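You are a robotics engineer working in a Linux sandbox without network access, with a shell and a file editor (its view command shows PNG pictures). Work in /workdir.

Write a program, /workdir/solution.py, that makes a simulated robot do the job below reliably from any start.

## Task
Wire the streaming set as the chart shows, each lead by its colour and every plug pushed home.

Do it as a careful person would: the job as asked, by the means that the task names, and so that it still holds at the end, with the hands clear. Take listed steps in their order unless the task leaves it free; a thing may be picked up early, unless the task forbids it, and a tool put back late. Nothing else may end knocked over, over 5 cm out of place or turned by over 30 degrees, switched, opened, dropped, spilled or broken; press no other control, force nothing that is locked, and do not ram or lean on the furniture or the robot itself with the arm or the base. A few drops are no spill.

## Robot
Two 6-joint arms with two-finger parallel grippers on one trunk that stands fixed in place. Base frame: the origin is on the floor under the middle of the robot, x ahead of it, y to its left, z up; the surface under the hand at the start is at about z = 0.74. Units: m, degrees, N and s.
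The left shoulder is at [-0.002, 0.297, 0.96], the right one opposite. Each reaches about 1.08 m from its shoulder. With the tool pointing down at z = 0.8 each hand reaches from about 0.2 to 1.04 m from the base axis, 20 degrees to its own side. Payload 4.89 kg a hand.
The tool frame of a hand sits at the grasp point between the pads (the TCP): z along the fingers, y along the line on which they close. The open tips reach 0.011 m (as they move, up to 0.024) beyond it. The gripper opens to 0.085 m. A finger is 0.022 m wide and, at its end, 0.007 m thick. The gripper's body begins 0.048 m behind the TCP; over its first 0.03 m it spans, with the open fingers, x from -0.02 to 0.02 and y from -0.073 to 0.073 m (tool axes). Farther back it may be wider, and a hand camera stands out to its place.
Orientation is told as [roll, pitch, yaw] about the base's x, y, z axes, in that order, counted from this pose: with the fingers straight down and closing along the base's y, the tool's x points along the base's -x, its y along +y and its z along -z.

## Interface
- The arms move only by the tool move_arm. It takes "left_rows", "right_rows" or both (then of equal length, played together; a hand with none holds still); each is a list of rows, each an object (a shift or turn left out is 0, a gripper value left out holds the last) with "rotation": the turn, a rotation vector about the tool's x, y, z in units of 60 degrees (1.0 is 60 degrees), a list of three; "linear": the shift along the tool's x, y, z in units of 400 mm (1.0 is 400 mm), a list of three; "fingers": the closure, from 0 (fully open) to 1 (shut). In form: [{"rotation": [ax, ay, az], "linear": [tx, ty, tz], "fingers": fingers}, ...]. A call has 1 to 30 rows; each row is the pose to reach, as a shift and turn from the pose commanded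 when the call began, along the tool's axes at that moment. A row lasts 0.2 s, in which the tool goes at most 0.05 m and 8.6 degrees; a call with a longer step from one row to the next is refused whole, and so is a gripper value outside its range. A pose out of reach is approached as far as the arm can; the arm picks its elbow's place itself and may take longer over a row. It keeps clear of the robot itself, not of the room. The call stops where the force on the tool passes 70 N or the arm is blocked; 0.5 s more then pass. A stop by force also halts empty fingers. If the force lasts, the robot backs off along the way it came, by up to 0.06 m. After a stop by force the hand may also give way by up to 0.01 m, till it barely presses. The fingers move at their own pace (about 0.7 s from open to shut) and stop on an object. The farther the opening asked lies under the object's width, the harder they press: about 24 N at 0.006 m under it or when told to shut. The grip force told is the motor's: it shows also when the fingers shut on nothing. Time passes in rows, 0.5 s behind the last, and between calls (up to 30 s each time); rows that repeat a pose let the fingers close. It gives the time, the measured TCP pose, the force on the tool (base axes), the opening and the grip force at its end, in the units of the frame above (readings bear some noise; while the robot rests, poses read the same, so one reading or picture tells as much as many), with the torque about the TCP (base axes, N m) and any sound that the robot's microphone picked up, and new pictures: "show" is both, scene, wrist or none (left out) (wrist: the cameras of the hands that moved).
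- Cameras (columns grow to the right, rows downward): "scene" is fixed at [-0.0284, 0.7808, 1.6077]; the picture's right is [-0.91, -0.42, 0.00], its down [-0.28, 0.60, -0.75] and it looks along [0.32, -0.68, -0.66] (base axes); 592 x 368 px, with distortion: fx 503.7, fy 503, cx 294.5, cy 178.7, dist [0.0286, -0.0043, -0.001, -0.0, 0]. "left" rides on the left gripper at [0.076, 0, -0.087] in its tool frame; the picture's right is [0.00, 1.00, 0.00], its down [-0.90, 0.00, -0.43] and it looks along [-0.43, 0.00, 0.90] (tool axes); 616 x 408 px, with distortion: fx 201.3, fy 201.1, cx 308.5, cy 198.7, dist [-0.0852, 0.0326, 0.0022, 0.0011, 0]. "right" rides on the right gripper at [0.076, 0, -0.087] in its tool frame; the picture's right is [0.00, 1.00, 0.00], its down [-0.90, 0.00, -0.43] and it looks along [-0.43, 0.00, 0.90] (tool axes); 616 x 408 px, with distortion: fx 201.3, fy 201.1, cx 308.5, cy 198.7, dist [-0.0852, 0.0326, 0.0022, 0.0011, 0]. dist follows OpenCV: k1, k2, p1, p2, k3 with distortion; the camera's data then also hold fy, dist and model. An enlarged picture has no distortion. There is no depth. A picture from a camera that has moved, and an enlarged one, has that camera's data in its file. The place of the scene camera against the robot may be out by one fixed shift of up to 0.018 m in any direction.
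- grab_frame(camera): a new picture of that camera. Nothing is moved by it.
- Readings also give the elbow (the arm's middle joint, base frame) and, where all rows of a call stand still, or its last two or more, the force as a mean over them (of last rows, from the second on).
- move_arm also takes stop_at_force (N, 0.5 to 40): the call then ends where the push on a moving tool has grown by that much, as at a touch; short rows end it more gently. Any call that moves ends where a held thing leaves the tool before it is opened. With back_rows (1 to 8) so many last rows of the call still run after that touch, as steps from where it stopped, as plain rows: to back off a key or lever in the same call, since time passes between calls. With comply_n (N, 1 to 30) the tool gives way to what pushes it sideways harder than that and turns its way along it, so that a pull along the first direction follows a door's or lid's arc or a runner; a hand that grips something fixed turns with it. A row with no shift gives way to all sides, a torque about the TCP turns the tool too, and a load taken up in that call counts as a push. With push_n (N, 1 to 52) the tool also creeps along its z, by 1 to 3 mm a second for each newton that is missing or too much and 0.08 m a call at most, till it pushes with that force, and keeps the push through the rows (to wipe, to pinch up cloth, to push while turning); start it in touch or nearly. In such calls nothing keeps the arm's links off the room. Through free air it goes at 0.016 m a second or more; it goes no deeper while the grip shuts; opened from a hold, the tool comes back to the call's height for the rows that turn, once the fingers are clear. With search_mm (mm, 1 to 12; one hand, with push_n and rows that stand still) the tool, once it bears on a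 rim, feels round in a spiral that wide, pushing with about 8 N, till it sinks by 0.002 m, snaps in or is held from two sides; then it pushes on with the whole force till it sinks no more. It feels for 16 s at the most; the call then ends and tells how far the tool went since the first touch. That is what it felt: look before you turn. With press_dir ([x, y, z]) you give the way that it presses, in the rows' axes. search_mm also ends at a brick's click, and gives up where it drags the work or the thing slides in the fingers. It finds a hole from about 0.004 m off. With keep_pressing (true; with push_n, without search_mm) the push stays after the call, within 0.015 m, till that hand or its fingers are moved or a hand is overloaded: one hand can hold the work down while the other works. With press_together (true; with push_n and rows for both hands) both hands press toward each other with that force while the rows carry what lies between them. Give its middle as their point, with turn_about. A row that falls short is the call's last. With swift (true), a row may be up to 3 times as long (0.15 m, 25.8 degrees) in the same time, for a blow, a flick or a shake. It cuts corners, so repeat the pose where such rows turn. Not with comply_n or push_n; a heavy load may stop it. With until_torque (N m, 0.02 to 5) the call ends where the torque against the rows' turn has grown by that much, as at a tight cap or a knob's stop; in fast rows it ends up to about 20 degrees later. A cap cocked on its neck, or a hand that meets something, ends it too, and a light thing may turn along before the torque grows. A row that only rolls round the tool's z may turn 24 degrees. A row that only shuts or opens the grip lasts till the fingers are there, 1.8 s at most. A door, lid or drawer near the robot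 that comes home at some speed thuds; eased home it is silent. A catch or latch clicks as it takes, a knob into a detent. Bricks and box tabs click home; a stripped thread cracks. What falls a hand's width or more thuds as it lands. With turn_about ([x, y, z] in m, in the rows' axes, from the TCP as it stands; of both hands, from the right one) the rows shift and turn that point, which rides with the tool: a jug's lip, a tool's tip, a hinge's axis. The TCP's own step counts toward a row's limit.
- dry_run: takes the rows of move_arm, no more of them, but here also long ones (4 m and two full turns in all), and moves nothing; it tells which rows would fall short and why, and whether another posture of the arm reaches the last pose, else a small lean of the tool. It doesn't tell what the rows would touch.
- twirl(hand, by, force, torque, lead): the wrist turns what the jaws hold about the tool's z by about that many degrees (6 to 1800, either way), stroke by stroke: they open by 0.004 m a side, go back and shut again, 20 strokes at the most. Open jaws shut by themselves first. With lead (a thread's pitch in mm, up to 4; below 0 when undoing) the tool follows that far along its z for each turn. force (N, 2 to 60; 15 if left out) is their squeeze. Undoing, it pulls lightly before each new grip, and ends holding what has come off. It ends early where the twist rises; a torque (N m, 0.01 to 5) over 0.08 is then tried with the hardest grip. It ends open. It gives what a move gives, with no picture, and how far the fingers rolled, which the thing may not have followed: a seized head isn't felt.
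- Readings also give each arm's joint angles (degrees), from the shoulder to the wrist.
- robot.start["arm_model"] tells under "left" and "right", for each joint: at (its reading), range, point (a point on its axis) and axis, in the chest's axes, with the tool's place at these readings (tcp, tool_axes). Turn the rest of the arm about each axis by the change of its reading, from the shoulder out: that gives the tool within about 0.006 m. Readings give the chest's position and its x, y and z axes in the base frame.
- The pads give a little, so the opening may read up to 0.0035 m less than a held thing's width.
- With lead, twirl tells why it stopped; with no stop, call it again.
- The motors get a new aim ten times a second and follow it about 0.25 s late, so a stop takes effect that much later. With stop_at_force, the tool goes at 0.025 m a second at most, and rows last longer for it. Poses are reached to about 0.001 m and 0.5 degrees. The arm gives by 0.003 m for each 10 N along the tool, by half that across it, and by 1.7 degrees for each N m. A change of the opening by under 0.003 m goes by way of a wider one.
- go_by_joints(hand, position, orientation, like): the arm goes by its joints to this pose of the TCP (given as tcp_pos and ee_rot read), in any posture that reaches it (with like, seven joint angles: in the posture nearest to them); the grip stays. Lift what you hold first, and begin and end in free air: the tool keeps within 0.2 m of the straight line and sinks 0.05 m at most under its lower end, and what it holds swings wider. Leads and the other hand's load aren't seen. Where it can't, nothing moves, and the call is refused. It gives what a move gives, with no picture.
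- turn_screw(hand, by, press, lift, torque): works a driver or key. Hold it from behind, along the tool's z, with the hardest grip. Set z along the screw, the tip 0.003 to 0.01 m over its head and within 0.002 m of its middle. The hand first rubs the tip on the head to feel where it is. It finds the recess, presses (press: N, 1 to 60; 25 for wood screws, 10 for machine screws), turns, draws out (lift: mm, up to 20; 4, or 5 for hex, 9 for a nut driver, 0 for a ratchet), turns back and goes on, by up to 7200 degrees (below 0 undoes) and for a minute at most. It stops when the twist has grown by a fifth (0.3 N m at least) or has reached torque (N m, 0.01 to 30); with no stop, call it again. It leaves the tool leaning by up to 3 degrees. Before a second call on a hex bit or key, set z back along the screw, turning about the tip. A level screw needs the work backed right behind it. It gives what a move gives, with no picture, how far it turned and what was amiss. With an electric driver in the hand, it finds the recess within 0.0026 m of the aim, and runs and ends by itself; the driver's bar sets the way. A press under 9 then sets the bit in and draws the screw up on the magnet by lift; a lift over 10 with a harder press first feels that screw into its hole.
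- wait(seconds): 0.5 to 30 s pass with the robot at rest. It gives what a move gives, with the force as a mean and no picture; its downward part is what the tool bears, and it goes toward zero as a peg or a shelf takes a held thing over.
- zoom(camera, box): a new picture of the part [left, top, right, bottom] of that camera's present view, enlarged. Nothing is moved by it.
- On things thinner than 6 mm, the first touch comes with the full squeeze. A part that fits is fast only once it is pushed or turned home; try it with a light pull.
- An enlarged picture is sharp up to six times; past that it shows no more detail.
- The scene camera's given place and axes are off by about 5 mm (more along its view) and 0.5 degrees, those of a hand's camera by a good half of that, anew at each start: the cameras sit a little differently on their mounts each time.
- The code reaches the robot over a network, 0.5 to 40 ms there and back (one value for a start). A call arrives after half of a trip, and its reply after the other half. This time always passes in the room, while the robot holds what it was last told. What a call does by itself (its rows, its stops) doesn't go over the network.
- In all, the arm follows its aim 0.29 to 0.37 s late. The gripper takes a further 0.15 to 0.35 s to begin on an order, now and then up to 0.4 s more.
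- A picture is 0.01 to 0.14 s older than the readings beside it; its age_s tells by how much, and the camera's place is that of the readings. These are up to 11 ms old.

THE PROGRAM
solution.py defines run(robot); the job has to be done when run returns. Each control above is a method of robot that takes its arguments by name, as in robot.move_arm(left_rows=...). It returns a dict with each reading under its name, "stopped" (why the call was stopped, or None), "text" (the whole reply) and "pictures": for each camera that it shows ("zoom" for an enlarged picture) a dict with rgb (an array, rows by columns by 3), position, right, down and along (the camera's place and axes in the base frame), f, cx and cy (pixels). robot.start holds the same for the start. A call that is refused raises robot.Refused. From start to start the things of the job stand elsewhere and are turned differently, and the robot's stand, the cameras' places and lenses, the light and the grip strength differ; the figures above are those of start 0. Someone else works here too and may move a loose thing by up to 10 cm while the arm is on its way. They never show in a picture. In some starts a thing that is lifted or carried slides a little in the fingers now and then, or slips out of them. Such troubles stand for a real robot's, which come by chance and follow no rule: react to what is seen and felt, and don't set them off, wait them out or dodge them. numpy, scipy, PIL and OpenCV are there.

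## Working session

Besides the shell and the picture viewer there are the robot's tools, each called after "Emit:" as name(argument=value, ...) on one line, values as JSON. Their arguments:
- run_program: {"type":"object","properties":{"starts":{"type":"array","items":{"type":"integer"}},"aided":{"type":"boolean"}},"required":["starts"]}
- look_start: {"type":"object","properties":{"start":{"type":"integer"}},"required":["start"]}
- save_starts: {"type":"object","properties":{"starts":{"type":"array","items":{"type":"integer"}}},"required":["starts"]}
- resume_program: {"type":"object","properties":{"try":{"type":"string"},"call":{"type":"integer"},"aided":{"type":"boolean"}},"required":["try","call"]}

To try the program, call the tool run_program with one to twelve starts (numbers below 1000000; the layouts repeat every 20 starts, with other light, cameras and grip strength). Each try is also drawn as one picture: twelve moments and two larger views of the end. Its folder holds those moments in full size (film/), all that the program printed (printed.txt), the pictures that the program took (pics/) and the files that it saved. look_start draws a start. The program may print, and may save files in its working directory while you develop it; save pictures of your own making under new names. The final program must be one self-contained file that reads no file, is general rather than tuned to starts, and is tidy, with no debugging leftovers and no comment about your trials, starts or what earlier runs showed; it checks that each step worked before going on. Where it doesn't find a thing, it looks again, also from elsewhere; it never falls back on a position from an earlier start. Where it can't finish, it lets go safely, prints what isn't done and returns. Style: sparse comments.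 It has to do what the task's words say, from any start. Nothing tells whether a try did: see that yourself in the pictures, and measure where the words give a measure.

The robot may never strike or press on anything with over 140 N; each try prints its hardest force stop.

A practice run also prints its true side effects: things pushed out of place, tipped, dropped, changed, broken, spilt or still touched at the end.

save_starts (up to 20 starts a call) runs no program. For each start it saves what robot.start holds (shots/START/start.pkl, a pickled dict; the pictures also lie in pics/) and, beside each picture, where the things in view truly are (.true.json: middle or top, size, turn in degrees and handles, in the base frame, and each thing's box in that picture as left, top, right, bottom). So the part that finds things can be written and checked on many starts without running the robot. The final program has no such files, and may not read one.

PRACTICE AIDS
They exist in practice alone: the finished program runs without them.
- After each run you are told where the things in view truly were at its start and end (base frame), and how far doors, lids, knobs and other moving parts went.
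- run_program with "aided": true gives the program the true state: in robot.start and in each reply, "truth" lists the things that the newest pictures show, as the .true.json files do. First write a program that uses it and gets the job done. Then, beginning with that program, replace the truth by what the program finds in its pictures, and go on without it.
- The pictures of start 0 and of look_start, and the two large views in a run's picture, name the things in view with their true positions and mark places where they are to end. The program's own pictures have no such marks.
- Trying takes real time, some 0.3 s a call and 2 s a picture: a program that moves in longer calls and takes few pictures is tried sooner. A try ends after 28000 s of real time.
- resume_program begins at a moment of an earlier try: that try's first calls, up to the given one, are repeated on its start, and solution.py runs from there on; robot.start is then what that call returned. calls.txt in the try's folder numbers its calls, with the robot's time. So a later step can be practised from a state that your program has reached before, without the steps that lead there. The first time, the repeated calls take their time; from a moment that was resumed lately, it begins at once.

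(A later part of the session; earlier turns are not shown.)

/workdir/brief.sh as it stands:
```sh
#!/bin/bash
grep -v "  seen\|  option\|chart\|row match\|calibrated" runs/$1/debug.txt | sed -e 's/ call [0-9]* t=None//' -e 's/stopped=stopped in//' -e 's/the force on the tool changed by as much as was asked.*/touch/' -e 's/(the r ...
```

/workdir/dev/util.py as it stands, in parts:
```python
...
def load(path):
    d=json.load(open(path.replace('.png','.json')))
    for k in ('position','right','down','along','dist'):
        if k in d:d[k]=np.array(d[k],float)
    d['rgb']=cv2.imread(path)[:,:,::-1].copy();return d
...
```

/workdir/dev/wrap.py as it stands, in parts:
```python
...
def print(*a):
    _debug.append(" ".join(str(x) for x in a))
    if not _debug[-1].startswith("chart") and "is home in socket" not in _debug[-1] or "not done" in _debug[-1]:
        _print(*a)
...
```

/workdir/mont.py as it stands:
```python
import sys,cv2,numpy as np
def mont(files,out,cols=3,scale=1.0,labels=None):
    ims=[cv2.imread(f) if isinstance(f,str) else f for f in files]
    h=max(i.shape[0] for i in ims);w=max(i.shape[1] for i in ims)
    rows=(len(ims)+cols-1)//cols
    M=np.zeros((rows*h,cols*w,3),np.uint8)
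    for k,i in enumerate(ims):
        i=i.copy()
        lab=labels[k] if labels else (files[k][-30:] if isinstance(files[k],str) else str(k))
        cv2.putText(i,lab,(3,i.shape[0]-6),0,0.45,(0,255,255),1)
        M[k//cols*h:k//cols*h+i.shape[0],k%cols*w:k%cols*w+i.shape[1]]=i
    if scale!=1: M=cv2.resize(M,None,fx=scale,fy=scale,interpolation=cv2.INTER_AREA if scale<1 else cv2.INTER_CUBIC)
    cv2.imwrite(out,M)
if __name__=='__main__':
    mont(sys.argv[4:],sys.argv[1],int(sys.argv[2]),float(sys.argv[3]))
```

```bash
cd /workdir && ./brief.sh 013_start8 | tail -7 | cut -c1-900; echo; ./brief.sh 013_start3 | grep -v "is home" | tail -n +2| cut -c1-600; ./brief.sh 013_start3 | tail -2 | cut -c1-200; echo; ./brief.sh 013_start13 | tail -n +2 | cut -c1-330; echo; ./brief.sh 013_start1 | grep "red" | cut -c1-330; grep -h "dry" runs/013_start8/debug.txt | head -2
```

```text
 next: red [-0.125 0.171] 3 left [ -0.14 0.2 0.46 -60. ] 1.0 None;{44} sighted [-0.125 0.17 ] 90 1.27; grasp [0.0, 0.0, 0.0, 0.028, 0.002] ; gripped 0.0161 [ 3.2 -0. -17.9] 0.7;{45} fit [-2.2 -0.9 2.4] [-1.4 -0.1] cost 1.6 strays 0; entered True 10.1 6.9; pushed True 17.3;{46} stands out 3 0.2;red plug is home in socket 4;{47}{48}
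 next: red [-0.195 0.263] 0 right [-0.12 0.19 0.2 0. ] 0.2 None;{49} sighted [-0.196 0.262] 61 1.29; grasp [0.0, 0.0, 0.0, 0.028, 0.002] ; gripped 0.016 [ 2.3 -0. -20.4] 0.8;{50} fit [-0.9 -0.4 3. ] [-1.1 -0.1] cost 1.4 strays 0; [call 203 t=474.6 row 5 (right hand): touch; entered False -1.8 2.1; [call 205 t=480.2 row 2 (right hand): it sank and bears again, or is held from two sides; the commanded pose is now the measured ; searched 17.9 1.7; pushed True 13.8;{51} stands out 0 0.6;red plug is home in socket 1;{52}{53}
 next: green [-0.196 0.035] 2 right [ -0.15 0.2 0.46 -50. ] 1.2 None;{54} sighted [-0.196 0.035] 118 1.3; grasp [0.0, 0.0, 0.0, 0.028, 0.002] ; gripped 0.016 [ 2.8 -0. -20. ] 0.8;{55} fit [-0.5 -0.9 1.8] [-0.8 0.5] cost 0.9 strays 0; entered True 10.7 6.8; pushed True 12.9;{56} stands out 2 1.3; pushed False 9.3; pushed False 12.2; pushed False 19.2; pushed False 24.5; pushed False 31.2;{57} stands out 2 -0.2;green plug is home in socket 3;{58}{59}
 next: green [-0.268 0.216] 1 right [-0.12 0.11 0.2 0. ] 0.0 None;{60} sighted [-0.267 0.215] 199 1.29; grasp [0.0, 0.0, 0.0, 0.028, 0.002] ; [dry right hand would fall short: row 4 (row 4: joint 6 at its end (1 is at the shoulder); short by 0.211 m and 129.0 degrees; an;green plug: this hand does not reach;{61}{62}
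 next: green [-0.268 0.216] 1 right [-0.12 0.11 0.2 0. ] 1.2 None;{63} sighted [-0.267 0.215] 202 1.27; grasp [0.0, 0.0, 0.0, 0.028, 0.002] ; [dry right hand would fall short: row 4 (row 4: joint 6 at its end (1 is at the shoulder); short by 0.214 m and 128.0 degrees; an;green plug: this hand does not reach;{64}{65}
 next: green [-0.268 0.216] 1 right [-0.12 0.11 0.2 0. ] 2.4 None;{66} sighted [-0.267 0.216] 199 1.29; grasp [0.0, 0.0, 0.0, 0.028, 0.002] ; [dry right hand would fall short: row 4 (row 4: joint 6 at its end (1 is at the shoulder); short by 0.211 m and 129.0 degrees; an;green plug: this hand does not reach;{67}{68}
 next: green [-0.016 0.069] 2 right [ -0.15 0.2 0.46 -50. ] 1.2 2; [call 288 t=648.4 stopped=None ['heard: pop']]; unplugged 0.6; [call 291 t=663.4 row 3 (right hand): touch; snag at [-0.168 0.082 0.337] 3.6;green plug: the lead is caught; [call 296 t=688.5 stopped=None ['heard: thud, thud']];{69}{70}{71}{72}{73}{74}stopped: no loose plug was found within reach;not done: no plug is home in socket 2, 3 from the left;

 next: green [-0.243 -0.143] 2 left [-0.12 0.11 0.2 0. ] 0.2 None; [call 207 t=476.9 stopped=None ['left hand out of reach, approached as far as the arm can: row 20 (row 20: the arm would meet the;green plug: no way to the plug;{51}{52}
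 next: green [-0.244 -0.144] 2 left [-0.12 0.11 0.2 0. ] 1.2 None; [call 213 t=487.8 stopped=None ['left hand out of reach, approached as far as the arm can: row 15 (row 15: the arm would meet the;green plug: no way to the plug;{53}{54}
 next: green [-0.244 -0.144] 2 left [-0.12 0.11 0.2 0. ] 2.4 None; [call 219 t=498.4 stopped=None ['left hand out of reach, approached as far as the arm can: row 15 (row 15: the arm would meet the;green plug: no way to the plug;{55}{56}
 next: green [-0.016 0.148] 2 left [ -0.15 0.2 0.46 -50. ] 1.2 1; [call 228 t=514.8 stopped=None ['heard: pop']]; unplugged 1.0;{57} fit [-1.6 0.1 -1.1] [ 3.8 -0.6] cost 0.9 strays 0; entered True 10.
 next: green [-0.236 0.239] 1 right [-0.12 0.11 0.2 0. ] 0.2 None;{61} sighted [-0.235 0.238] 59 1.28; grasp [0.0, 0.0, 0.0, 0.028, 0.002] ; gripped 0.016 [ 3. -0. -17.8] 0.8;{62} fit [-0.8 0.3 0.4] [

 next: blue [-0.038 -0.194] 6 left [-0.08 -0.15 0.07 0. ] 0.48 None;{16} sighted [-0.039 -0.193] -85 1.3; grasp [0.48, 16.0, 0.0, 0.028, 0.0068] ; gripped 0.0181 [ 2.4 0. -23.5] 1.6;{17} fit [0.3 0.3 1.5] [ -0. -14.2] cost 5.4 strays 3; [call 45 t=73.7 row 6 (left hand): touch; entered False -0.3 2.1; [call 47 t=82.2 row 2 (left
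 next: blue [-0.076 0.172] 5 left [-0.12 -0.11 0.2 0. ] 0.0 None;{21} sighted [-0.075 0.172] 71 1.31; grasp [0.0, 0.0, 0.0, 0.028, 0.002] ; gripped 0.0159 [ 2.7 -0. -19. ] 0.5;{22} fit [-1.2 1. 0.5] [ 0. -0.8] cost 0.9 strays 0; entered True 10.9 4.3; pushed True 13.5;{23} stands out 5 0.8;blue plug is home in socket 6;{24}{25}
 next: yellow [-0.165 -0.154] 7 left [-0.08 -0.23 0.07 0. ] 0.91 None;{26} sighted [-0.165 -0.152] -87 1.25; grasp [0.8, 0.0, 0.05, 0.028, 0.0047] pinned; gripped 0.0066 [ 3.4 -0. -20.5] 0.3;yellow plug: the fingers missed the plug;{27}{28}
 next: yellow [-0.163 -0.11 ] 7 left [-0.08 -0.23 0.07 0. ] 1.14 None;{29} sighted [-0.163 -0.107] -91 1.2; grasp [0.95, 0.0, -0.05, 0.028, 0.0047] ; gripped 0.0032 [ 3.1 -0. -21.8] 1.1;yellow plug: the fingers missed the plug;{30}{31}
 next: yellow [-0.154 -0.148] 7 left [-0.08 -0.23 0.07 0. ] 2.31 None;{32} sighted [-0.154 -0.146] -82 1.17; grasp [0.678, 0.0, -0.016, 0.028, 0.0047] ; gripped 0.016 [ 3.1 -0. -20.9] 0.4;{33}{34} fit [ 4.4 1. -3.5] [2.2 4.1] cost 18.4 strays 10;{35} fit [-0.7 0.6 2.1] [-1.2 -0.4] cost 2.3 strays 1; entered True 9.6 5.2; pushed 
 next: yellow [-0.191 0.078] 4 left [-0.12 -0.06 0.2 0. ] 0.0 None;{39} sighted [-0.19 0.078] 93 1.29; grasp [0.0, 0.0, 0.0, 0.028, 0.002] ; gripped 0.0159 [ 2.3 0. -18.6] 1.0;{40} fit [-2.8 0.9 3.4] [-2.3 -0.9] cost 2.5 strays 0; entered True 9.0 7.9; pushed True 23.1;{41} stands out 4 0.3;yellow plug is home in socket 5;{42}{4
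 next: red [-0.123 0.107] 0 right [-0.14 0.05 0.46 60. ] 1.2 None;{44} sighted [-0.123 0.106] 102 1.27; grasp [0.0, 0.0, 0.0, 0.028, 0.002] ; gripped 0.016 [ 3.7 -0. -19. ] 0.8;{45} fit [-1.2 1. 1.4] [-0.1 -1.2] cost 1.2 strays 0; entered True 10.7 4.6; pushed True 13.7;{46} stands out 0 0.4;red plug is home in socket 1;{47}{48}
 next: red [-0.19 0.03] 3 right [-0.12 0.06 0.2 0. ] 0.0 None;{49} sighted [-0.189 0.03 ] -47 1.3; grasp [0.0, 0.0, 0.0, 0.028, 0.002] ; gripped 0.0159 [ 2.5 -0. -17.9] 0.8;{50} fit [-1. 0.8 0.9] [-1.4 -0.3] cost 1.2 strays 0; entered True 10.3 5.4; pushed True 13.4;{51} stands out 3 0.4;red plug is home in socket 4;{52}{53}
 next: green [-0.2 0.179] 1 right [-0.08 0.15 0.07 0. ] 0.48 None;{54} sighted [-0.199 0.179] 66 1.29; grasp [0.0, 0.0, 0.0, 0.028, 0.002] ; gripped 0.0163 [ 3.3 -0. -18.5] 0.9;{55} fit [-1.1 0.8 -0.2] [ 0.2 -1.6] cost 0.8 strays 0; entered True 11.3 5.8; pushed False 13.7; pushed True 13.0;{56} stands out 1 -0.1;green plug is h
 next: green [-0.241 -0.145] 2 left [-0.12 0.11 0.2 0. ] 0.2 None; [call 236 t=477.9 stopped=None ['left hand out of reach, approached as far as the arm can: row 20 (row 20: the arm would meet the;green plug: no way to the plug;{59}{60}
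 next: green [-0.241 -0.145] 2 left [-0.12 0.11 0.2 0. ] 1.2 None; [call 242 t=488.6 stopped=None ['left hand out of reach, approached as far as the arm can: row 15 (row 15: the arm would meet the;green plug: no way to the plug;{61}{62}
 next: green [-0.241 -0.144] 2 left [-0.12 0.11 0.2 0. ] 2.4 None; [call 248 t=499.0 stopped=None ['left hand out of reach, approached as far as the arm can: row 15 (row 15: the arm would meet the;green plug: no way to the plug;{63}{64}
 next: green [-0.016 0.148] 1 left [-0.16 -0.02 0.46 55. ] 1.16 1; [call 257 t=515.1 stopped=None ['heard: pop']]; unplugged 1.3;{65} fit [-1.6 0.8 1.3] [ 0.8 -1.3] cost 0.8 strays 0; entered True 10.8 6.9; pushed True 11.6;{66} stands out 1 0.4;green plug is home in socket 2;{67}{68}
 next: green [-0.207 -0.039] 2 left [-0.12 0.11 0.2 0. ] 0.0 None;{69} sighted [-0.206 -0.038] -49 1.3; grasp [0.0, 0.0, 0.0, 0.028, 0.002] ; gripped 0.0161 [ 2.4 -0. -19.1] 0.4;{70} fit [0.1 0.8 1.6] [-0.1 -0.5] cost 1.0 strays 0; entered True 10.2 4.4; pushed True 12.7;{71} stands out 2 0.0;green plug is home in socket 3;{72} 

 next: green [-0.16 -0.095] 2 left [-0.12 0.07 0.16 0. ] 0.0 None;{16} sighted [-0.159 -0.093] -87 1.32; grasp [0.0, 0.0, 0.0, 0.028, 0.002] ; gripped 0.0157 [ 3.1 0. -18.2] 1.1;{17} fit [-0. 0.9 0.9] [-0.6 -0.5] cost 0.9 strays 0; entered True 10.9 4.5; pushed True 12.3;{18} stands out 2 0.1;green plug is home in socket 3;{19}{
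 next: green [-0.189 0.295] 1 right [-0.12 0.11 0.2 0. ] 0.2 None;{21} sighted [-0.187 0.294] 80 1.27; grasp [0.0, 0.0, 0.0, 0.028, 0.002] ; gripped 0.0161 [ 2.9 -0. -18.7] 0.9;{22} fit [-1.1 0.4 0.6] [-0.3 -0.6] cost 0.8 strays 0; entered True 10.5 2.7; pushed True 11.5;{23} stands out 1 0.8;green plug is home in socket 2;{24}{
 next: red [-0.103 -0.297] 0 left [-0.14 0.05 0.46 60. ] 1.2 None;{26} sighted [-0.104 -0.295] -87 1.26; grasp [0.0, 0.0, 0.0, 0.028, 0.002] ; gripped 0.016 [ 2.1 0. -18.6] 0.7;{27} fit [-0.1 0.8 1. ] [-0.7 -1.6] cost 0.8 strays 0; entered True 10.9 4.5; pushed True 12.9;{28} stands out 0 0.5;red plug is home in socket 1;{29}{30
 next: red [-0.172 -0.036] 3 left [-0.12 0.06 0.2 0. ] 0.0 None;{31} sighted [-0.171 -0.035] -144 1.16; grasp [0.0, 0.0, 0.0, 0.028, 0.0047] ; gripped 0.016 [ 3.1 0. -21.1] 0.9;{32}red plug: another lead is between the fingers;{33}{34}
 next: red [-0.184 -0.055] 3 right [-0.12 0.06 0.2 0. ] 1.6 None;{35} sighted [-0.183 -0.055] -90 1.24; grasp [0.0, 0.0, 0.0, 0.028, 0.0047] ; gripped 0.016 [ 3.2 -0. -20.9] 1.2;{36}{37} fit [-1.6 -0.1 2.1] [ 2.9 -0.6] cost 1.3 strays 0; entered True 10.5 7.2; pushed True 18.4;{38} stands out 3 0.4;red plug is home in socket 4;{
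 next: blue [-0.11 -0.218] 5 left [-0.11 -0.19 0.46 60. ] 1.44 None;{41} sighted [-0.11 -0.217] -63 1.31; grasp [0.0, 0.0, 0.0, 0.028, 0.002] ; gripped 0.0159 [ 3.3 0. -18.4] 0.7;{42} fit [ 0.6 0.8 -0.8] [ 2.5 -1.2] cost 0.9 strays 0; [call 159 t=362.8 row 6 (left hand): touch; entered False 2.5 2.4; [call 161 t=371.4 row 2 (lef
 next: blue [-0.178 -0.245] 6 left [-0.12 -0.11 0.2 0. ] 0.0 None;{46} sighted [-0.177 -0.243] -28 1.29; grasp [0.0, 0.0, 0.0, 0.028, 0.002] ; gripped 0.016 [ 3.2 0. -19.1] 0.9;{47} fit [0.4 1. 0.6] [ 0.3 -1.7] cost 1.5 strays 0; entered True 10.9 3.9; pushed True 11.3;{48} stands out 6 1.3; pushed False 10.0; pushed False 13.5;
 next: yellow [-0.211 0.111] 4 left [-0.08 -0.02 0.07 0. ] 0.48 None;{52} sighted [-0.209 0.111] 93 1.27; grasp [0.0, 0.0, 0.0, 0.028, 0.002] ; gripped 0.0161 [ 3. -0. -18.5] 0.4;{53} fit [-2.4 0.7 2.5] [-1.1 -2.8] cost 2.1 strays 0; entered True 10.3 5.6; pushed True 16.0;{54} stands out 4 0.1;yellow plug is home in socket 5;{5
 next: yellow [-0.237 -0.302] 7 left [-0.12 -0.19 0.2 0. ] 0.0 None;{57} sighted [-0.237 -0.299] -97 1.28; grasp [0.0, 0.0, 0.0, 0.028, 0.002] ; gripped 0.016 [ 3.3 -0. -18.1] 0.9;{58} fit [-0.5 0.8 2.3] [-1.5 -1.1] cost 2.1 strays 0; entered True 10.2 6.6; pushed True 15.0;{59} stands out 7 0.5;yellow plug is home in socket 8;{
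   [dry right hand would fall short: row 4 (row 4: joint 6 at its end (1 is at the shoulder); short by 0.211 m and 129.0 degrees; another posture of the arm reaches the last pose)]
   [dry right hand would fall short: row 4 (row 4: joint 6 at its end (1 is at the shoulder); short by 0.214 m and 128.0 degrees; another posture of the arm reaches the last pose)]
```

View /workdir/runs/013_start8/film.png

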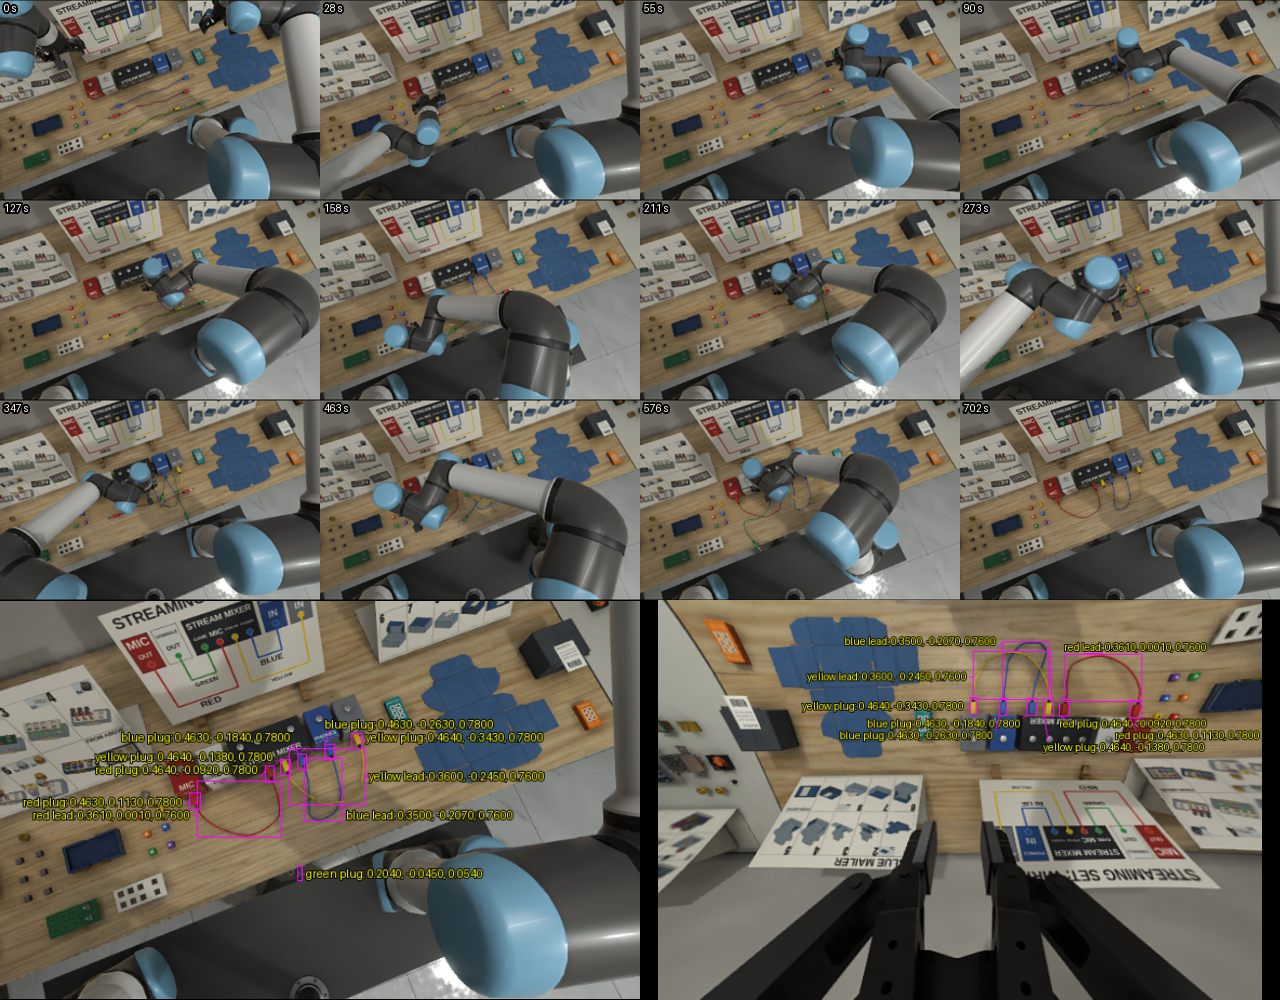

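```bash
cd /workdir && python3 - <<'E'
import glob,pickle,numpy as np
from mont import mont
def z(d,i): return sorted(glob.glob('runs/'+d+'/pics/*_zoom.png'),key=lambda f:int(f.split('/')[-1].split('_')[0]))[i-1]
L=[('013_start8',53),('013_start8',59),('013_start8',60),('013_start13',26),('013_start13',29),('013_start13',32),('013_start13',37),('013_start1',31),('013_start1',32)]
mont([z(*a) for a in L],'v/a.png',3,0.65,labels=[f'{a[0][4:]}:{a[1]}' for a in L])
s,log=pickle.load(open('runs/013_start8/log.pkl','rb'))
for i in range(284,298):
    n,kw,r=log[i]
    if n=='move_arm': print(i+1,r['right_tcp_pos'],r['right_force'],r['right_finger_gap'],[(t['centre'],t['tilt']) for t in r.get('truth',[]) if t['name']=='green plug'])
E
```

```text
285 [0.45, -0.0463, 0.8299] [-0.4, -0.2, 0.5] 0.028 [([0.194, 0.097, 0.748], 90), ([0.464, -0.046, 0.78], 90)]
286 [0.4508, -0.0467, 0.7965] [-0.3, -0.9, 0.8] 0.028 [([0.194, 0.098, 0.748], 90), ([0.464, -0.046, 0.78], 90)]
287 [0.4507, -0.0462, 0.7966] [0.8, 3.6, 0.3] 0.0159 [([0.194, 0.098, 0.748], 90), ([0.464, -0.046, 0.78], 90)]
288 [0.3967, -0.0465, 0.7969] [-0.3, -0.4, -0.3] 0.0159 [([0.194, 0.098, 0.748], 90), ([0.41, -0.047, 0.78], 90)]
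289 [0.33, -0.0479, 0.8791] [-0.1, -0.2, -0.6] 0.0159 [([0.194, 0.099, 0.748], 90), ([0.343, -0.048, 0.862], 90)]
290 [0.299, -0.052, 1.0574] [0.3, 0.7, 0.1] 0.0159 [([0.19, -0.049, 0.685], 1), ([0.312, -0.052, 1.041], 90)]
291 [0.3026, -0.0327, 1.0771] [-1.1, 0.1, -3.4] 0.0159 [([0.186, -0.048, 0.687], 9), ([0.316, -0.034, 1.061], 90)]
292 [0.3972, -0.046, 0.7975] [-0.3, 0.0, -0.5] 0.0159 [([0.165, -0.047, 0.555], 2), ([0.411, -0.046, 0.781], 90)]
293 [0.3891, -0.0266, 0.8275] [-0.3, 0.0, 0.0] 0.0159 [([0.165, -0.047, 0.555], 2), ([0.402, -0.027, 0.811], 90)]
294 [0.3882, -0.0269, 0.7667] [1.3, -0.2, -0.7] 0.0159 [([0.165, -0.046, 0.543], 2), ([0.401, -0.027, 0.75], 90)]
295 [0.3883, -0.0269, 0.7667] [0.7, 0.9, 0.2] 0.0279 [([0.164, -0.046, 0.543], 2), ([0.398, -0.029, 0.75], 79)]
296 [0.3873, -0.026, 0.8669] [0.3, 0.8, -0.1] 0.0279 [([0.22, 0.009, 0.055], 93), ([0.204, -0.045, 0.054], 90)]
297 [0.3915, -0.1158, 1.0156] [-0.4, -0.2, 0.2] 0.0279 [([0.231, 0.009, 0.055], 94), ([0.204, -0.045, 0.054], 90)]
```

View /workdir/v/a.png

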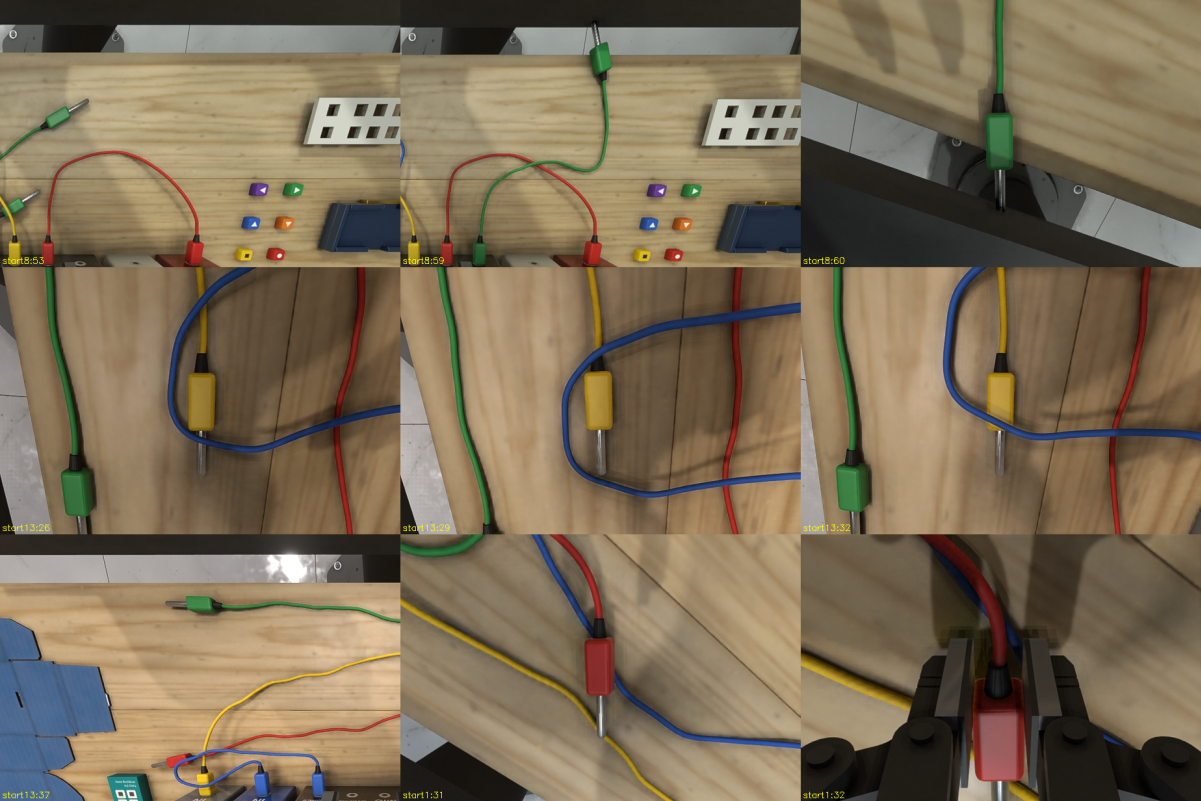

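```bash
cd /workdir && sed -n 1,420p dev/main.py
```

```text
"""Wire the streaming set: read the chart, then push each plug home in its socket.

Lengths are in metres and angles in degrees. A hand's pose is (x, y, z, yaw, lean, tilt):
a held plug points along the yaw, lean swings the fingers toward its pin and tilt rolls
the hand about it.
"""
from collections import Counter
from dataclasses import dataclass
from itertools import product

import cv2
import numpy as np
from scipy.ndimage import map_coordinates
from scipy.optimize import least_squares
from scipy.spatial.transform import Rotation

COLOURS = ("red", "green", "blue", "yellow")
WOOD = np.array([1.16, 1.0, 0.76])

# The row of boxes. Its frame: x into the boxes from their front, y to the left, z up from the table.
TABLE_Z = 0.74
SOCKET_Y = np.array([0.229, 0.149, 0.069, 0.023, -0.023, -0.069, -0.149, -0.229])
SOCKET_Z = 0.040
BOX_DEPTH, BOX_HEIGHT, ROW_HALF = 0.090, 0.076, 0.263
TABLE_EDGE = -0.26

# A plug, measured from the middle of its body.
BODY = np.array([0.016, 0.008, 0.008])
ROUNDING = 0.0021
PIN_TIP, PIN_RADIUS = 0.046, 0.0032
SLEEVE_END, SLEEVE_RADIUS, CABLE_RADIUS = -0.0257, 0.0037, 0.002
PIN_LENGTH = PIN_TIP - BODY[0]
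CABLE_SPAN = 0.33

# The hand.
FINGERS_DOWN = np.diag([-1.0, 1.0, -1.0])
CAMERA_AT = np.array([0.0763, 0.0, -0.0863])
CAMERA_AXES = np.array([[0, 1, 0], [-0.9026, 0, -0.4305], [-0.4305, 0, 0.9026]])
FULL_GAP, GRASP_GAP, NARROW_GAP = 0.085, 0.028, 0.013
FINGERTIP = 0.0245
GRIP_BACK, GRIP_ABOVE = 0.003, 0.0185
WRIST_OFFSET = 0.133
PARK = (0.52, 0.37, 1.28)
HOVER_Z, CARRY_Z = 0.125, 0.07
SNAG_FORCE, PUSH_FORCE = 5, 30
HEMMED_IN = 3.0


class Failed(Exception):
    """A step did not work."""

    def __init__(self, reason, weight=1):
        super().__init__(reason)
        self.weight = weight


def attitude(yaw, lean=0.0, tilt=0.0):
    return Rotation.from_euler("ZXY", [yaw, tilt, -lean], degrees=True).as_matrix()


def wrap(angle):
    return (angle + 180.0) % 360.0 - 180.0


def disc(diameter):
    size = int(diameter) // 2 * 2 + 1
    return cv2.getStructuringElement(cv2.MORPH_ELLIPSE, (size, size))


def corners(low, high):
    return np.array(np.meshgrid(*zip(low, high))).reshape(3, -1).T


def box_distance(points, low, high):
    low, high = np.asarray(low), np.asarray(high)
    over = np.abs(points - (low + high) / 2) - (high - low) / 2
    return np.linalg.norm(np.maximum(over, 0), axis=-1) + np.minimum(over.max(axis=-1), 0)


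def cleaned(mask, closing=0, opening=0):
    mask = cv2.morphologyEx(mask.astype(np.uint8), cv2.MORPH_CLOSE, disc(closing))
    return cv2.morphologyEx(mask, cv2.MORPH_OPEN, disc(opening)) > 0


class Frame:
    """An origin with axes turned by yaw, lean and tilt."""

    def __init__(self, origin, yaw=0.0, lean=0.0, tilt=0.0):
        self.origin = np.array(origin, float)
        self.yaw, self.lean = yaw, lean
        self.axes = attitude(yaw, lean, tilt)

    def world(self, points):
        return self.origin + np.asarray(points, float) @ self.axes.T

    def local(self, points):
        return (np.asarray(points, float) - self.origin) @ self.axes

    def pose(self, point, yaw=0.0, lean=0.0, tilt=0.0):
        return np.r_[self.world(point), self.yaw + yaw, lean, tilt]


class Grid:
    """A raster over a level rectangle of a frame: rows run along its x, columns along its y."""

    def __init__(self, frame, x_span, y_span, step):
        self.frame, self.step = frame, step
        self.corner = np.array([x_span[0], y_span[0]])
        x, y = np.meshgrid(np.arange(*x_span, step), np.arange(*y_span, step), indexing="ij")
        self.x, self.y = x, y
        self.points = frame.world(np.dstack([x, y, np.zeros_like(x)]))

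    def cell(self, points):
        return (self.frame.local(points)[..., :2] - self.corner) / self.step

    def point(self, cell):
        return self.frame.world(np.r_[self.corner + np.asarray(cell) * self.step, 0.0])

    def read(self, image, points):
        cells = np.round(self.cell(points)).astype(int)
        return image[cells[..., 0].clip(0, image.shape[0] - 1), cells[..., 1].clip(0, image.shape[1] - 1)]


# ---------------------------------------------------------------- pictures

class View:
    """An undistorted picture from a hand's camera, placed by that hand's mount correction."""

    def __init__(self, picture, hand):
        self.hand = hand
        self.rgb = picture["rgb"].astype(np.float32) * hand.balance
        self.focal = picture["f"]
        self.centre = np.array([picture["cx"], picture["cy"]])
        self.given_axes = np.array([picture[name] for name in ("right", "down", "along")], float)
        self.given_position = np.array(picture["position"], float)
        self.hidden = np.zeros(self.rgb.shape[:2], np.uint8)

    def placement(self, mount=None):
        mount = self.hand.mount if mount is None else mount
        axes = Rotation.from_rotvec(mount[3:]).as_matrix() @ self.given_axes
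        return self.given_position + mount[:3] @ self.given_axes, axes

    def project(self, points, mount=None):
        position, axes = self.placement(mount)
        seen = (points - position) @ axes.T
        return self.centre + self.focal * seen[..., :2] / np.maximum(seen[..., 2:], 1e-3)

    def sample(self, points, image=None):
        pixels = self.project(points).astype(np.float32)
        return cv2.remap(self.rgb if image is None else image, pixels[..., 0], pixels[..., 1], cv2.INTER_LINEAR)

    def shows(self, points, margin=0):
        pixels = self.project(points)
        cells = np.clip(pixels, margin, np.array(self.hidden.shape[::-1]) - 1 - margin)
        return (cells == pixels).all(axis=-1) & (self.hidden[cells[..., 1].astype(int), cells[..., 0].astype(int)] == 0)

    def hide(self, points):
        """Leave out the part of the picture that a convex solid covers."""
        pixels = self.project(points).clip(-2e4, 2e4).astype(np.int32)
        cv2.fillConvexPoly(self.hidden, cv2.convexHull(pixels), 1)


def white_balance(rgb):
    """Channel gains that give the table top its usual hue."""
    hue, saturation, value = cv2.split(cv2.cvtColor(rgb, cv2.COLOR_RGB2HSV))
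    wood = (hue > 8) & (hue < 26) & (saturation > 50) & (saturation < 160) & (value > 60)
    if wood.sum() < 3000:
        return np.ones(3, np.float32)
    median = np.median(rgb[wood], axis=0)
    return np.clip(WOOD * median[1] / median, 0.85, 1.15).astype(np.float32)


def log_channels(rgb):
    return np.moveaxis(np.log(rgb + 6.0), -1, 0)


def colour_masks(rgb):
    r, g, b = log_channels(rgb)
    return {
        "red": np.minimum(r - g, r - b) > 0.43,
        "green": np.minimum(g - r, g - b) > 0.16,
        "blue": (b - g > 0.17) & (b - r > 0.3),
        "yellow": (g - b > 0.6) & (r - g > -0.05) & (r - g < 0.36),
    }


def not_wood(rgb):
    r, g, b = log_channels(rgb)
    return (r - b < 0.08) | (g - b > 0.6) | (r - g > 0.43) | (r - g < -0.03)


# ---------------------------------------------------------------- hands

class Hand:
    def __init__(self, robot, side):
        self.robot, self.side = robot, side
        self.outward = 1.0 if side == "left" else -1.0
        self.lens = robot.start["pictures"][side]
        self.balance = white_balance(self.lens["rgb"])
        self.base = np.array(robot.start["arm_model"][side]["point"][0][:2])
        self.mount = np.zeros(6)
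        self.row = self.socket_y = None
        self.reply = robot.start
        self.aim = self.pose()
        self.snapped = False

    def reading(self, name):
        return self.reply[f"{self.side}_{name}"]

    def pose(self):
        turn = Rotation.from_euler("xyz", self.reading("ee_rot"), degrees=True)
        yaw, tilt, pitch = turn.as_euler("ZXY", degrees=True)
        joints = self.reading("joint angles")
        by_joints = self.outward * (joints[6] - joints[0])
        return np.r_[self.reading("tcp_pos"), by_joints + wrap(yaw - by_joints), -pitch, tilt]

    def frame(self):
        pose = self.pose()
        return Frame(pose[:3], *pose[3:])

    def force(self):
        return float(np.linalg.norm(self.reading("force")))

    def holds_plug(self):
        return -0.004 < self.reading("finger_gap") - 2 * BODY[1] < 0.005

    def strain(self, pose):
        """How far a pose lies outside the arm's comfortable range; 0 inside it."""
        dx, dy = pose[:2] - self.base
        radius = max(np.hypot(dx, dy), WRIST_OFFSET + 0.01)
        neutral = np.degrees(np.arctan2(dy, dx) + self.outward * np.arcsin(WRIST_OFFSET / radius))
        return 30 * max(0.35 - radius, radius - 0.86, 0) + 0.5 * max(abs(pose[3] - neutral) - 168, 0)

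    @staticmethod
    def _rows(start, poses):
        axes = attitude(*start[3:]) @ FINGERS_DOWN
        rows = []
        for pose in poses:
            turn = Rotation.from_matrix(axes.T @ attitude(*pose[3:]) @ FINGERS_DOWN).as_rotvec(degrees=True)
            rows.append({"linear": ((pose[:3] - start[:3]) @ axes / 0.4).tolist(), "rotation": (turn / 60).tolist()})
        return rows

    @staticmethod
    def _steps(start, waypoints, step, turn):
        poses = []
        for end in waypoints:
            change = end - start
            count = int(np.ceil(max(np.linalg.norm(change[:3]) / step, np.abs(change[3:]).sum() / turn, 1e-6)))
            poses += [start + change * k / count for k in range(1, count + 1)]
            start = end
        return poses

    def follow(self, *waypoints, step=0.045, gap=None, settle=0, **options):
        """Go on from the last aim through the waypoints. False if the move was cut short."""
        poses = self._steps(self.aim, waypoints, step, 8.4)
        poses += [poses[-1]] * settle
        while poses:
            count = 1
            while count < min(30, len(poses)) and np.abs(poses[count][3:] - self.aim[3:]).sum() < 170:
                count += 1
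            rows = self._rows(self.aim, poses[:count])
            if gap is not None:
                rows = [dict(row, fingers=1 - gap / FULL_GAP) for row in rows]
            self.reply = self.robot.move_arm(**{f"{self.side}_rows": rows}, **options)
            self.snapped |= "snap" in str(self.reply.get("heard"))
            if self.reply["stopped"] or "out of reach" in self.reply["text"]:
                self.aim = self.pose()
                return False
            self.aim, poses = poses[count - 1], poses[count:]
        return True

    def go(self, *waypoints, **options):
        """Like follow, for a hand in free air: count from where it is measured to be."""
        self.aim = self.pose()
        return self.follow(*waypoints, **options)

    def grip(self, gap):
        self.follow(self.aim, gap=gap, settle=1)

    def can_reach(self, *waypoints):
        try:
            return "fall short" not in self.robot.dry_run(**{f"{self.side}_rows": self._rows(self.pose(), waypoints)})["text"]
        except self.robot.Refused:
            return True

    def raised(self, z):
        pose = self.pose()
        pose[2] = max(pose[2], z)
        return pose

    def park(self):
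        x, y, z = PARK
        over = self.pose()
        over[0], over[2] = min(over[0], x), max(over[2], TABLE_Z + 0.25)
        self.go(over, np.array([x, self.outward * y, z, 0, 0, 0]))

    def look(self, points):
        """An enlarged picture that takes in these points."""
        frame, lens = self.frame(), self.lens
        seen = (frame.local(points) @ FINGERS_DOWN - CAMERA_AT) @ CAMERA_AXES.T
        seen[:, 2] = np.maximum(seen[:, 2], np.hypot(seen[:, 0], seen[:, 1]) / 2)
        matrix = np.array([[lens["f"], 0, lens["cx"]], [0, lens.get("fy", lens["f"]), lens["cy"]], [0, 0, 1]])
        pixels = cv2.projectPoints(seen, np.zeros(3), np.zeros(3), matrix, np.array(lens["dist"], float))[0][:, 0]
        size = np.array(lens["rgb"].shape[1::-1])
        low = np.clip(pixels.min(axis=0), 0, size - 30)
        high = np.clip(pixels.max(axis=0), low + 30, size)
        reply = self.robot.zoom(camera=self.side, box=[int(v) for v in (*low, *high)])
        return View(reply["pictures"]["zoom"], self)


# ---------------------------------------------------------------- sockets and chart

def locate_row(views):
    """The row's frame, to a few millimetres, from the pattern of bright rings with dark holes."""
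    grid = Grid(Frame([0, 0, TABLE_Z + SOCKET_Z]), (0.3, 0.85), (-0.65, 0.65), 0.002)
    angles = np.linspace(0, 2 * np.pi, 10, endpoint=False)
    circle = 0.0062 * np.c_[np.zeros(10), np.cos(angles), np.sin(angles)]
    score = np.zeros(grid.x.shape, np.float32)
    for view in views:
        white = cv2.GaussianBlur(view.rgb.min(axis=2), (0, 0), 0.7)
        ring = np.sort([view.sample(grid.points + offset, white) for offset in circle], axis=0)[1]
        hole = view.sample(grid.points, white)
        score = np.maximum(score, view.shows(grid.points, 8) * (ring - hole) / (ring + hole + 20))
    score = cv2.GaussianBlur(cv2.dilate(np.minimum(score, 0.25), disc(5)), (0, 0), 1) / 0.25
    best = (0.0, None)
    for yaw in np.arange(-35, 35.1, 0.5):
        shifts = np.outer(SOCKET_Y, attitude(yaw)[:2, 1]) / grid.step
        total = sum(cv2.warpAffine(score, np.array([[1, 0, -dy], [0, 1, -dx]]), score.shape[::-1]) for dx, dy in shifts)
        if total.max() > best[0]:
            origin = grid.point(np.unravel_index(total.argmax(), total.shape)) - [0, 0, SOCKET_Z]
            best = (total.max(), Frame(origin, yaw))
    debug("row match", best[0])
    return best[1] if best[0] > 4.8 else None


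def find_ring(view, row, y, reach):
    """The pixel of the socket ring that is expected at y, or None."""
    step, half = 0.00025, 38
    span = np.arange(-half - round(reach / step), half + round(reach / step) + 1) * step
    dy, dz = np.meshgrid(span, span)
    centre = np.array([0, y, SOCKET_Z])
    if not view.shows(row.world(centre), 20):
        return None
    patch = view.sample(row.world(centre + np.dstack([np.zeros_like(dy), dy, dz]))).min(axis=2)
    radius = np.hypot(*np.mgrid[-half:half + 1, -half:half + 1]) * step
    found = None
    # The ring stands out from a dark box; on a white one only its hole does.
    for outer, needed in ((0.008, 0.85), (1.0, 0.87)):
        template = cv2.GaussianBlur(((radius > 0.0039) & (radius < outer)).astype(np.float32), (0, 0), 1.8)
        match = cv2.matchTemplate(patch, template, cv2.TM_CCOEFF_NORMED)
        i, j = np.unravel_index(match.argmax(), match.shape)
        if match[i, j] > needed and 0 < min(i, j) and max(i, j) < len(match) - 1:
            shift = [(a - c) / (2 * (a - 2 * b + c)) for a, b, c in (match[i, j - 1:j + 2], match[i - 1:i + 2, j])]
            found = view.project(row.world(centre + [0, span[j + half] + shift[0] * step, span[i + half] + shift[1] * step]))
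            break
    return found


def adjust(views, row):
    """Fit the camera's mount, the row's frame and the sockets' places to the rings in all views."""
    hand, socket_y = views[0].hand, SOCKET_Y.copy()
    for reach in (0.012, 0.004):
        rings = [(view, k, find_ring(view, row, y, reach)) for view in views for k, y in enumerate(socket_y)]
        rings = [ring for ring in rings if ring[2] is not None]
        if len({id(ring[0]) for ring in rings}) < 4 or len({ring[1] for ring in rings}) < 6:
            return None

        def misfit(values):
            mount, frame, ys = values[:6], Frame(values[6:9], values[9]), values[10:]
            errors = []
            for view, k, pixel in rings:
                point = frame.world([0, ys[k], SOCKET_Z])
                errors.append((view.project(point, mount) - pixel) * np.linalg.norm(point - view.given_position) / view.focal)
            return np.r_[np.ravel(errors) / 0.00015, mount[:3] / 0.005, mount[3:] / 0.01, (ys - SOCKET_Y) / 0.002]

        start = np.r_[hand.mount, row.origin, row.yaw, socket_y]
        fit = least_squares(misfit, start, loss="soft_l1", x_scale="jac")
        hand.mount, row, socket_y = fit.x[:6], Frame(fit.x[6:9], fit.x[9]), fit.x[10:]
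    error = 0.00015 * np.percentile(np.abs(fit.fun[:2 * len(rings)]), 80)
    debug("calibrated", hand.side, len(rings), round(error * 1000, 3), hand.mount.round(4), row.origin.round(4), round(row.yaw, 2), socket_y.round(4))
    return (row, socket_y) if error < 0.0005 else None


def read_chart(view):
    """The lead colour of each socket, left to right, from the lines that leave the chart's boxes."""
    r, g, b = log_channels(view.rgb)
    inks = np.array([np.minimum(r - g, r - b) > 0.25, np.minimum(g - r, g - b) > 0.1,
                     (b - g > 0.1) & (b - r > 0.22), (g - b > 0.3) & (abs(r - g) < 0.22)])
    labels = np.where(inks.any(axis=0), inks.argmax(axis=0), -1)
    paper = (np.ptp([r, g, b], axis=0) < 0.2) & (view.rgb.min(axis=2) > 70)
    widest, side = int(view.focal * 0.025), int(view.focal * 0.012) + 2
    votes = {}
    for line, white in zip(labels, paper):
        edges = np.flatnonzero(np.diff(np.r_[False, line >= 0, False].astype(int))).reshape(-1, 2)
        strokes = [COLOURS[np.bincount(line[a:e]).argmax()] for a, e in edges
                   if 2 <= e - a <= widest and a >= side and e + side < len(line) and white[a - side] and white[e + side - 1]]
        if view.given_axes[0, 1] > 0:
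            strokes.reverse()
        if sorted(strokes) == sorted(COLOURS * 2):
            votes[tuple(strokes)] = votes.get(tuple(strokes), 0) + 1
    debug("chart votes", votes)
    best = max(votes, key=votes.get, default=None)
    return best if best and votes[best] >= max(4, 0.8 * sum(votes.values())) else None


# ---------------------------------------------------------------- plugs

@dataclass(eq=False)
class Plug:
    colour: str
    frame: Frame
    score: float = 0.0
    view: View = None

    def footprint(self, grid, margin):
        x, y, _ = np.moveaxis(self.frame.local(grid.points), -1, 0)
        body = (abs(x) < BODY[0] + margin) & (abs(y) < BODY[1] + margin)
        return body | (abs(y) < PIN_RADIUS + margin) & (x > SLEEVE_END - margin) & (x < PIN_TIP + margin)
```

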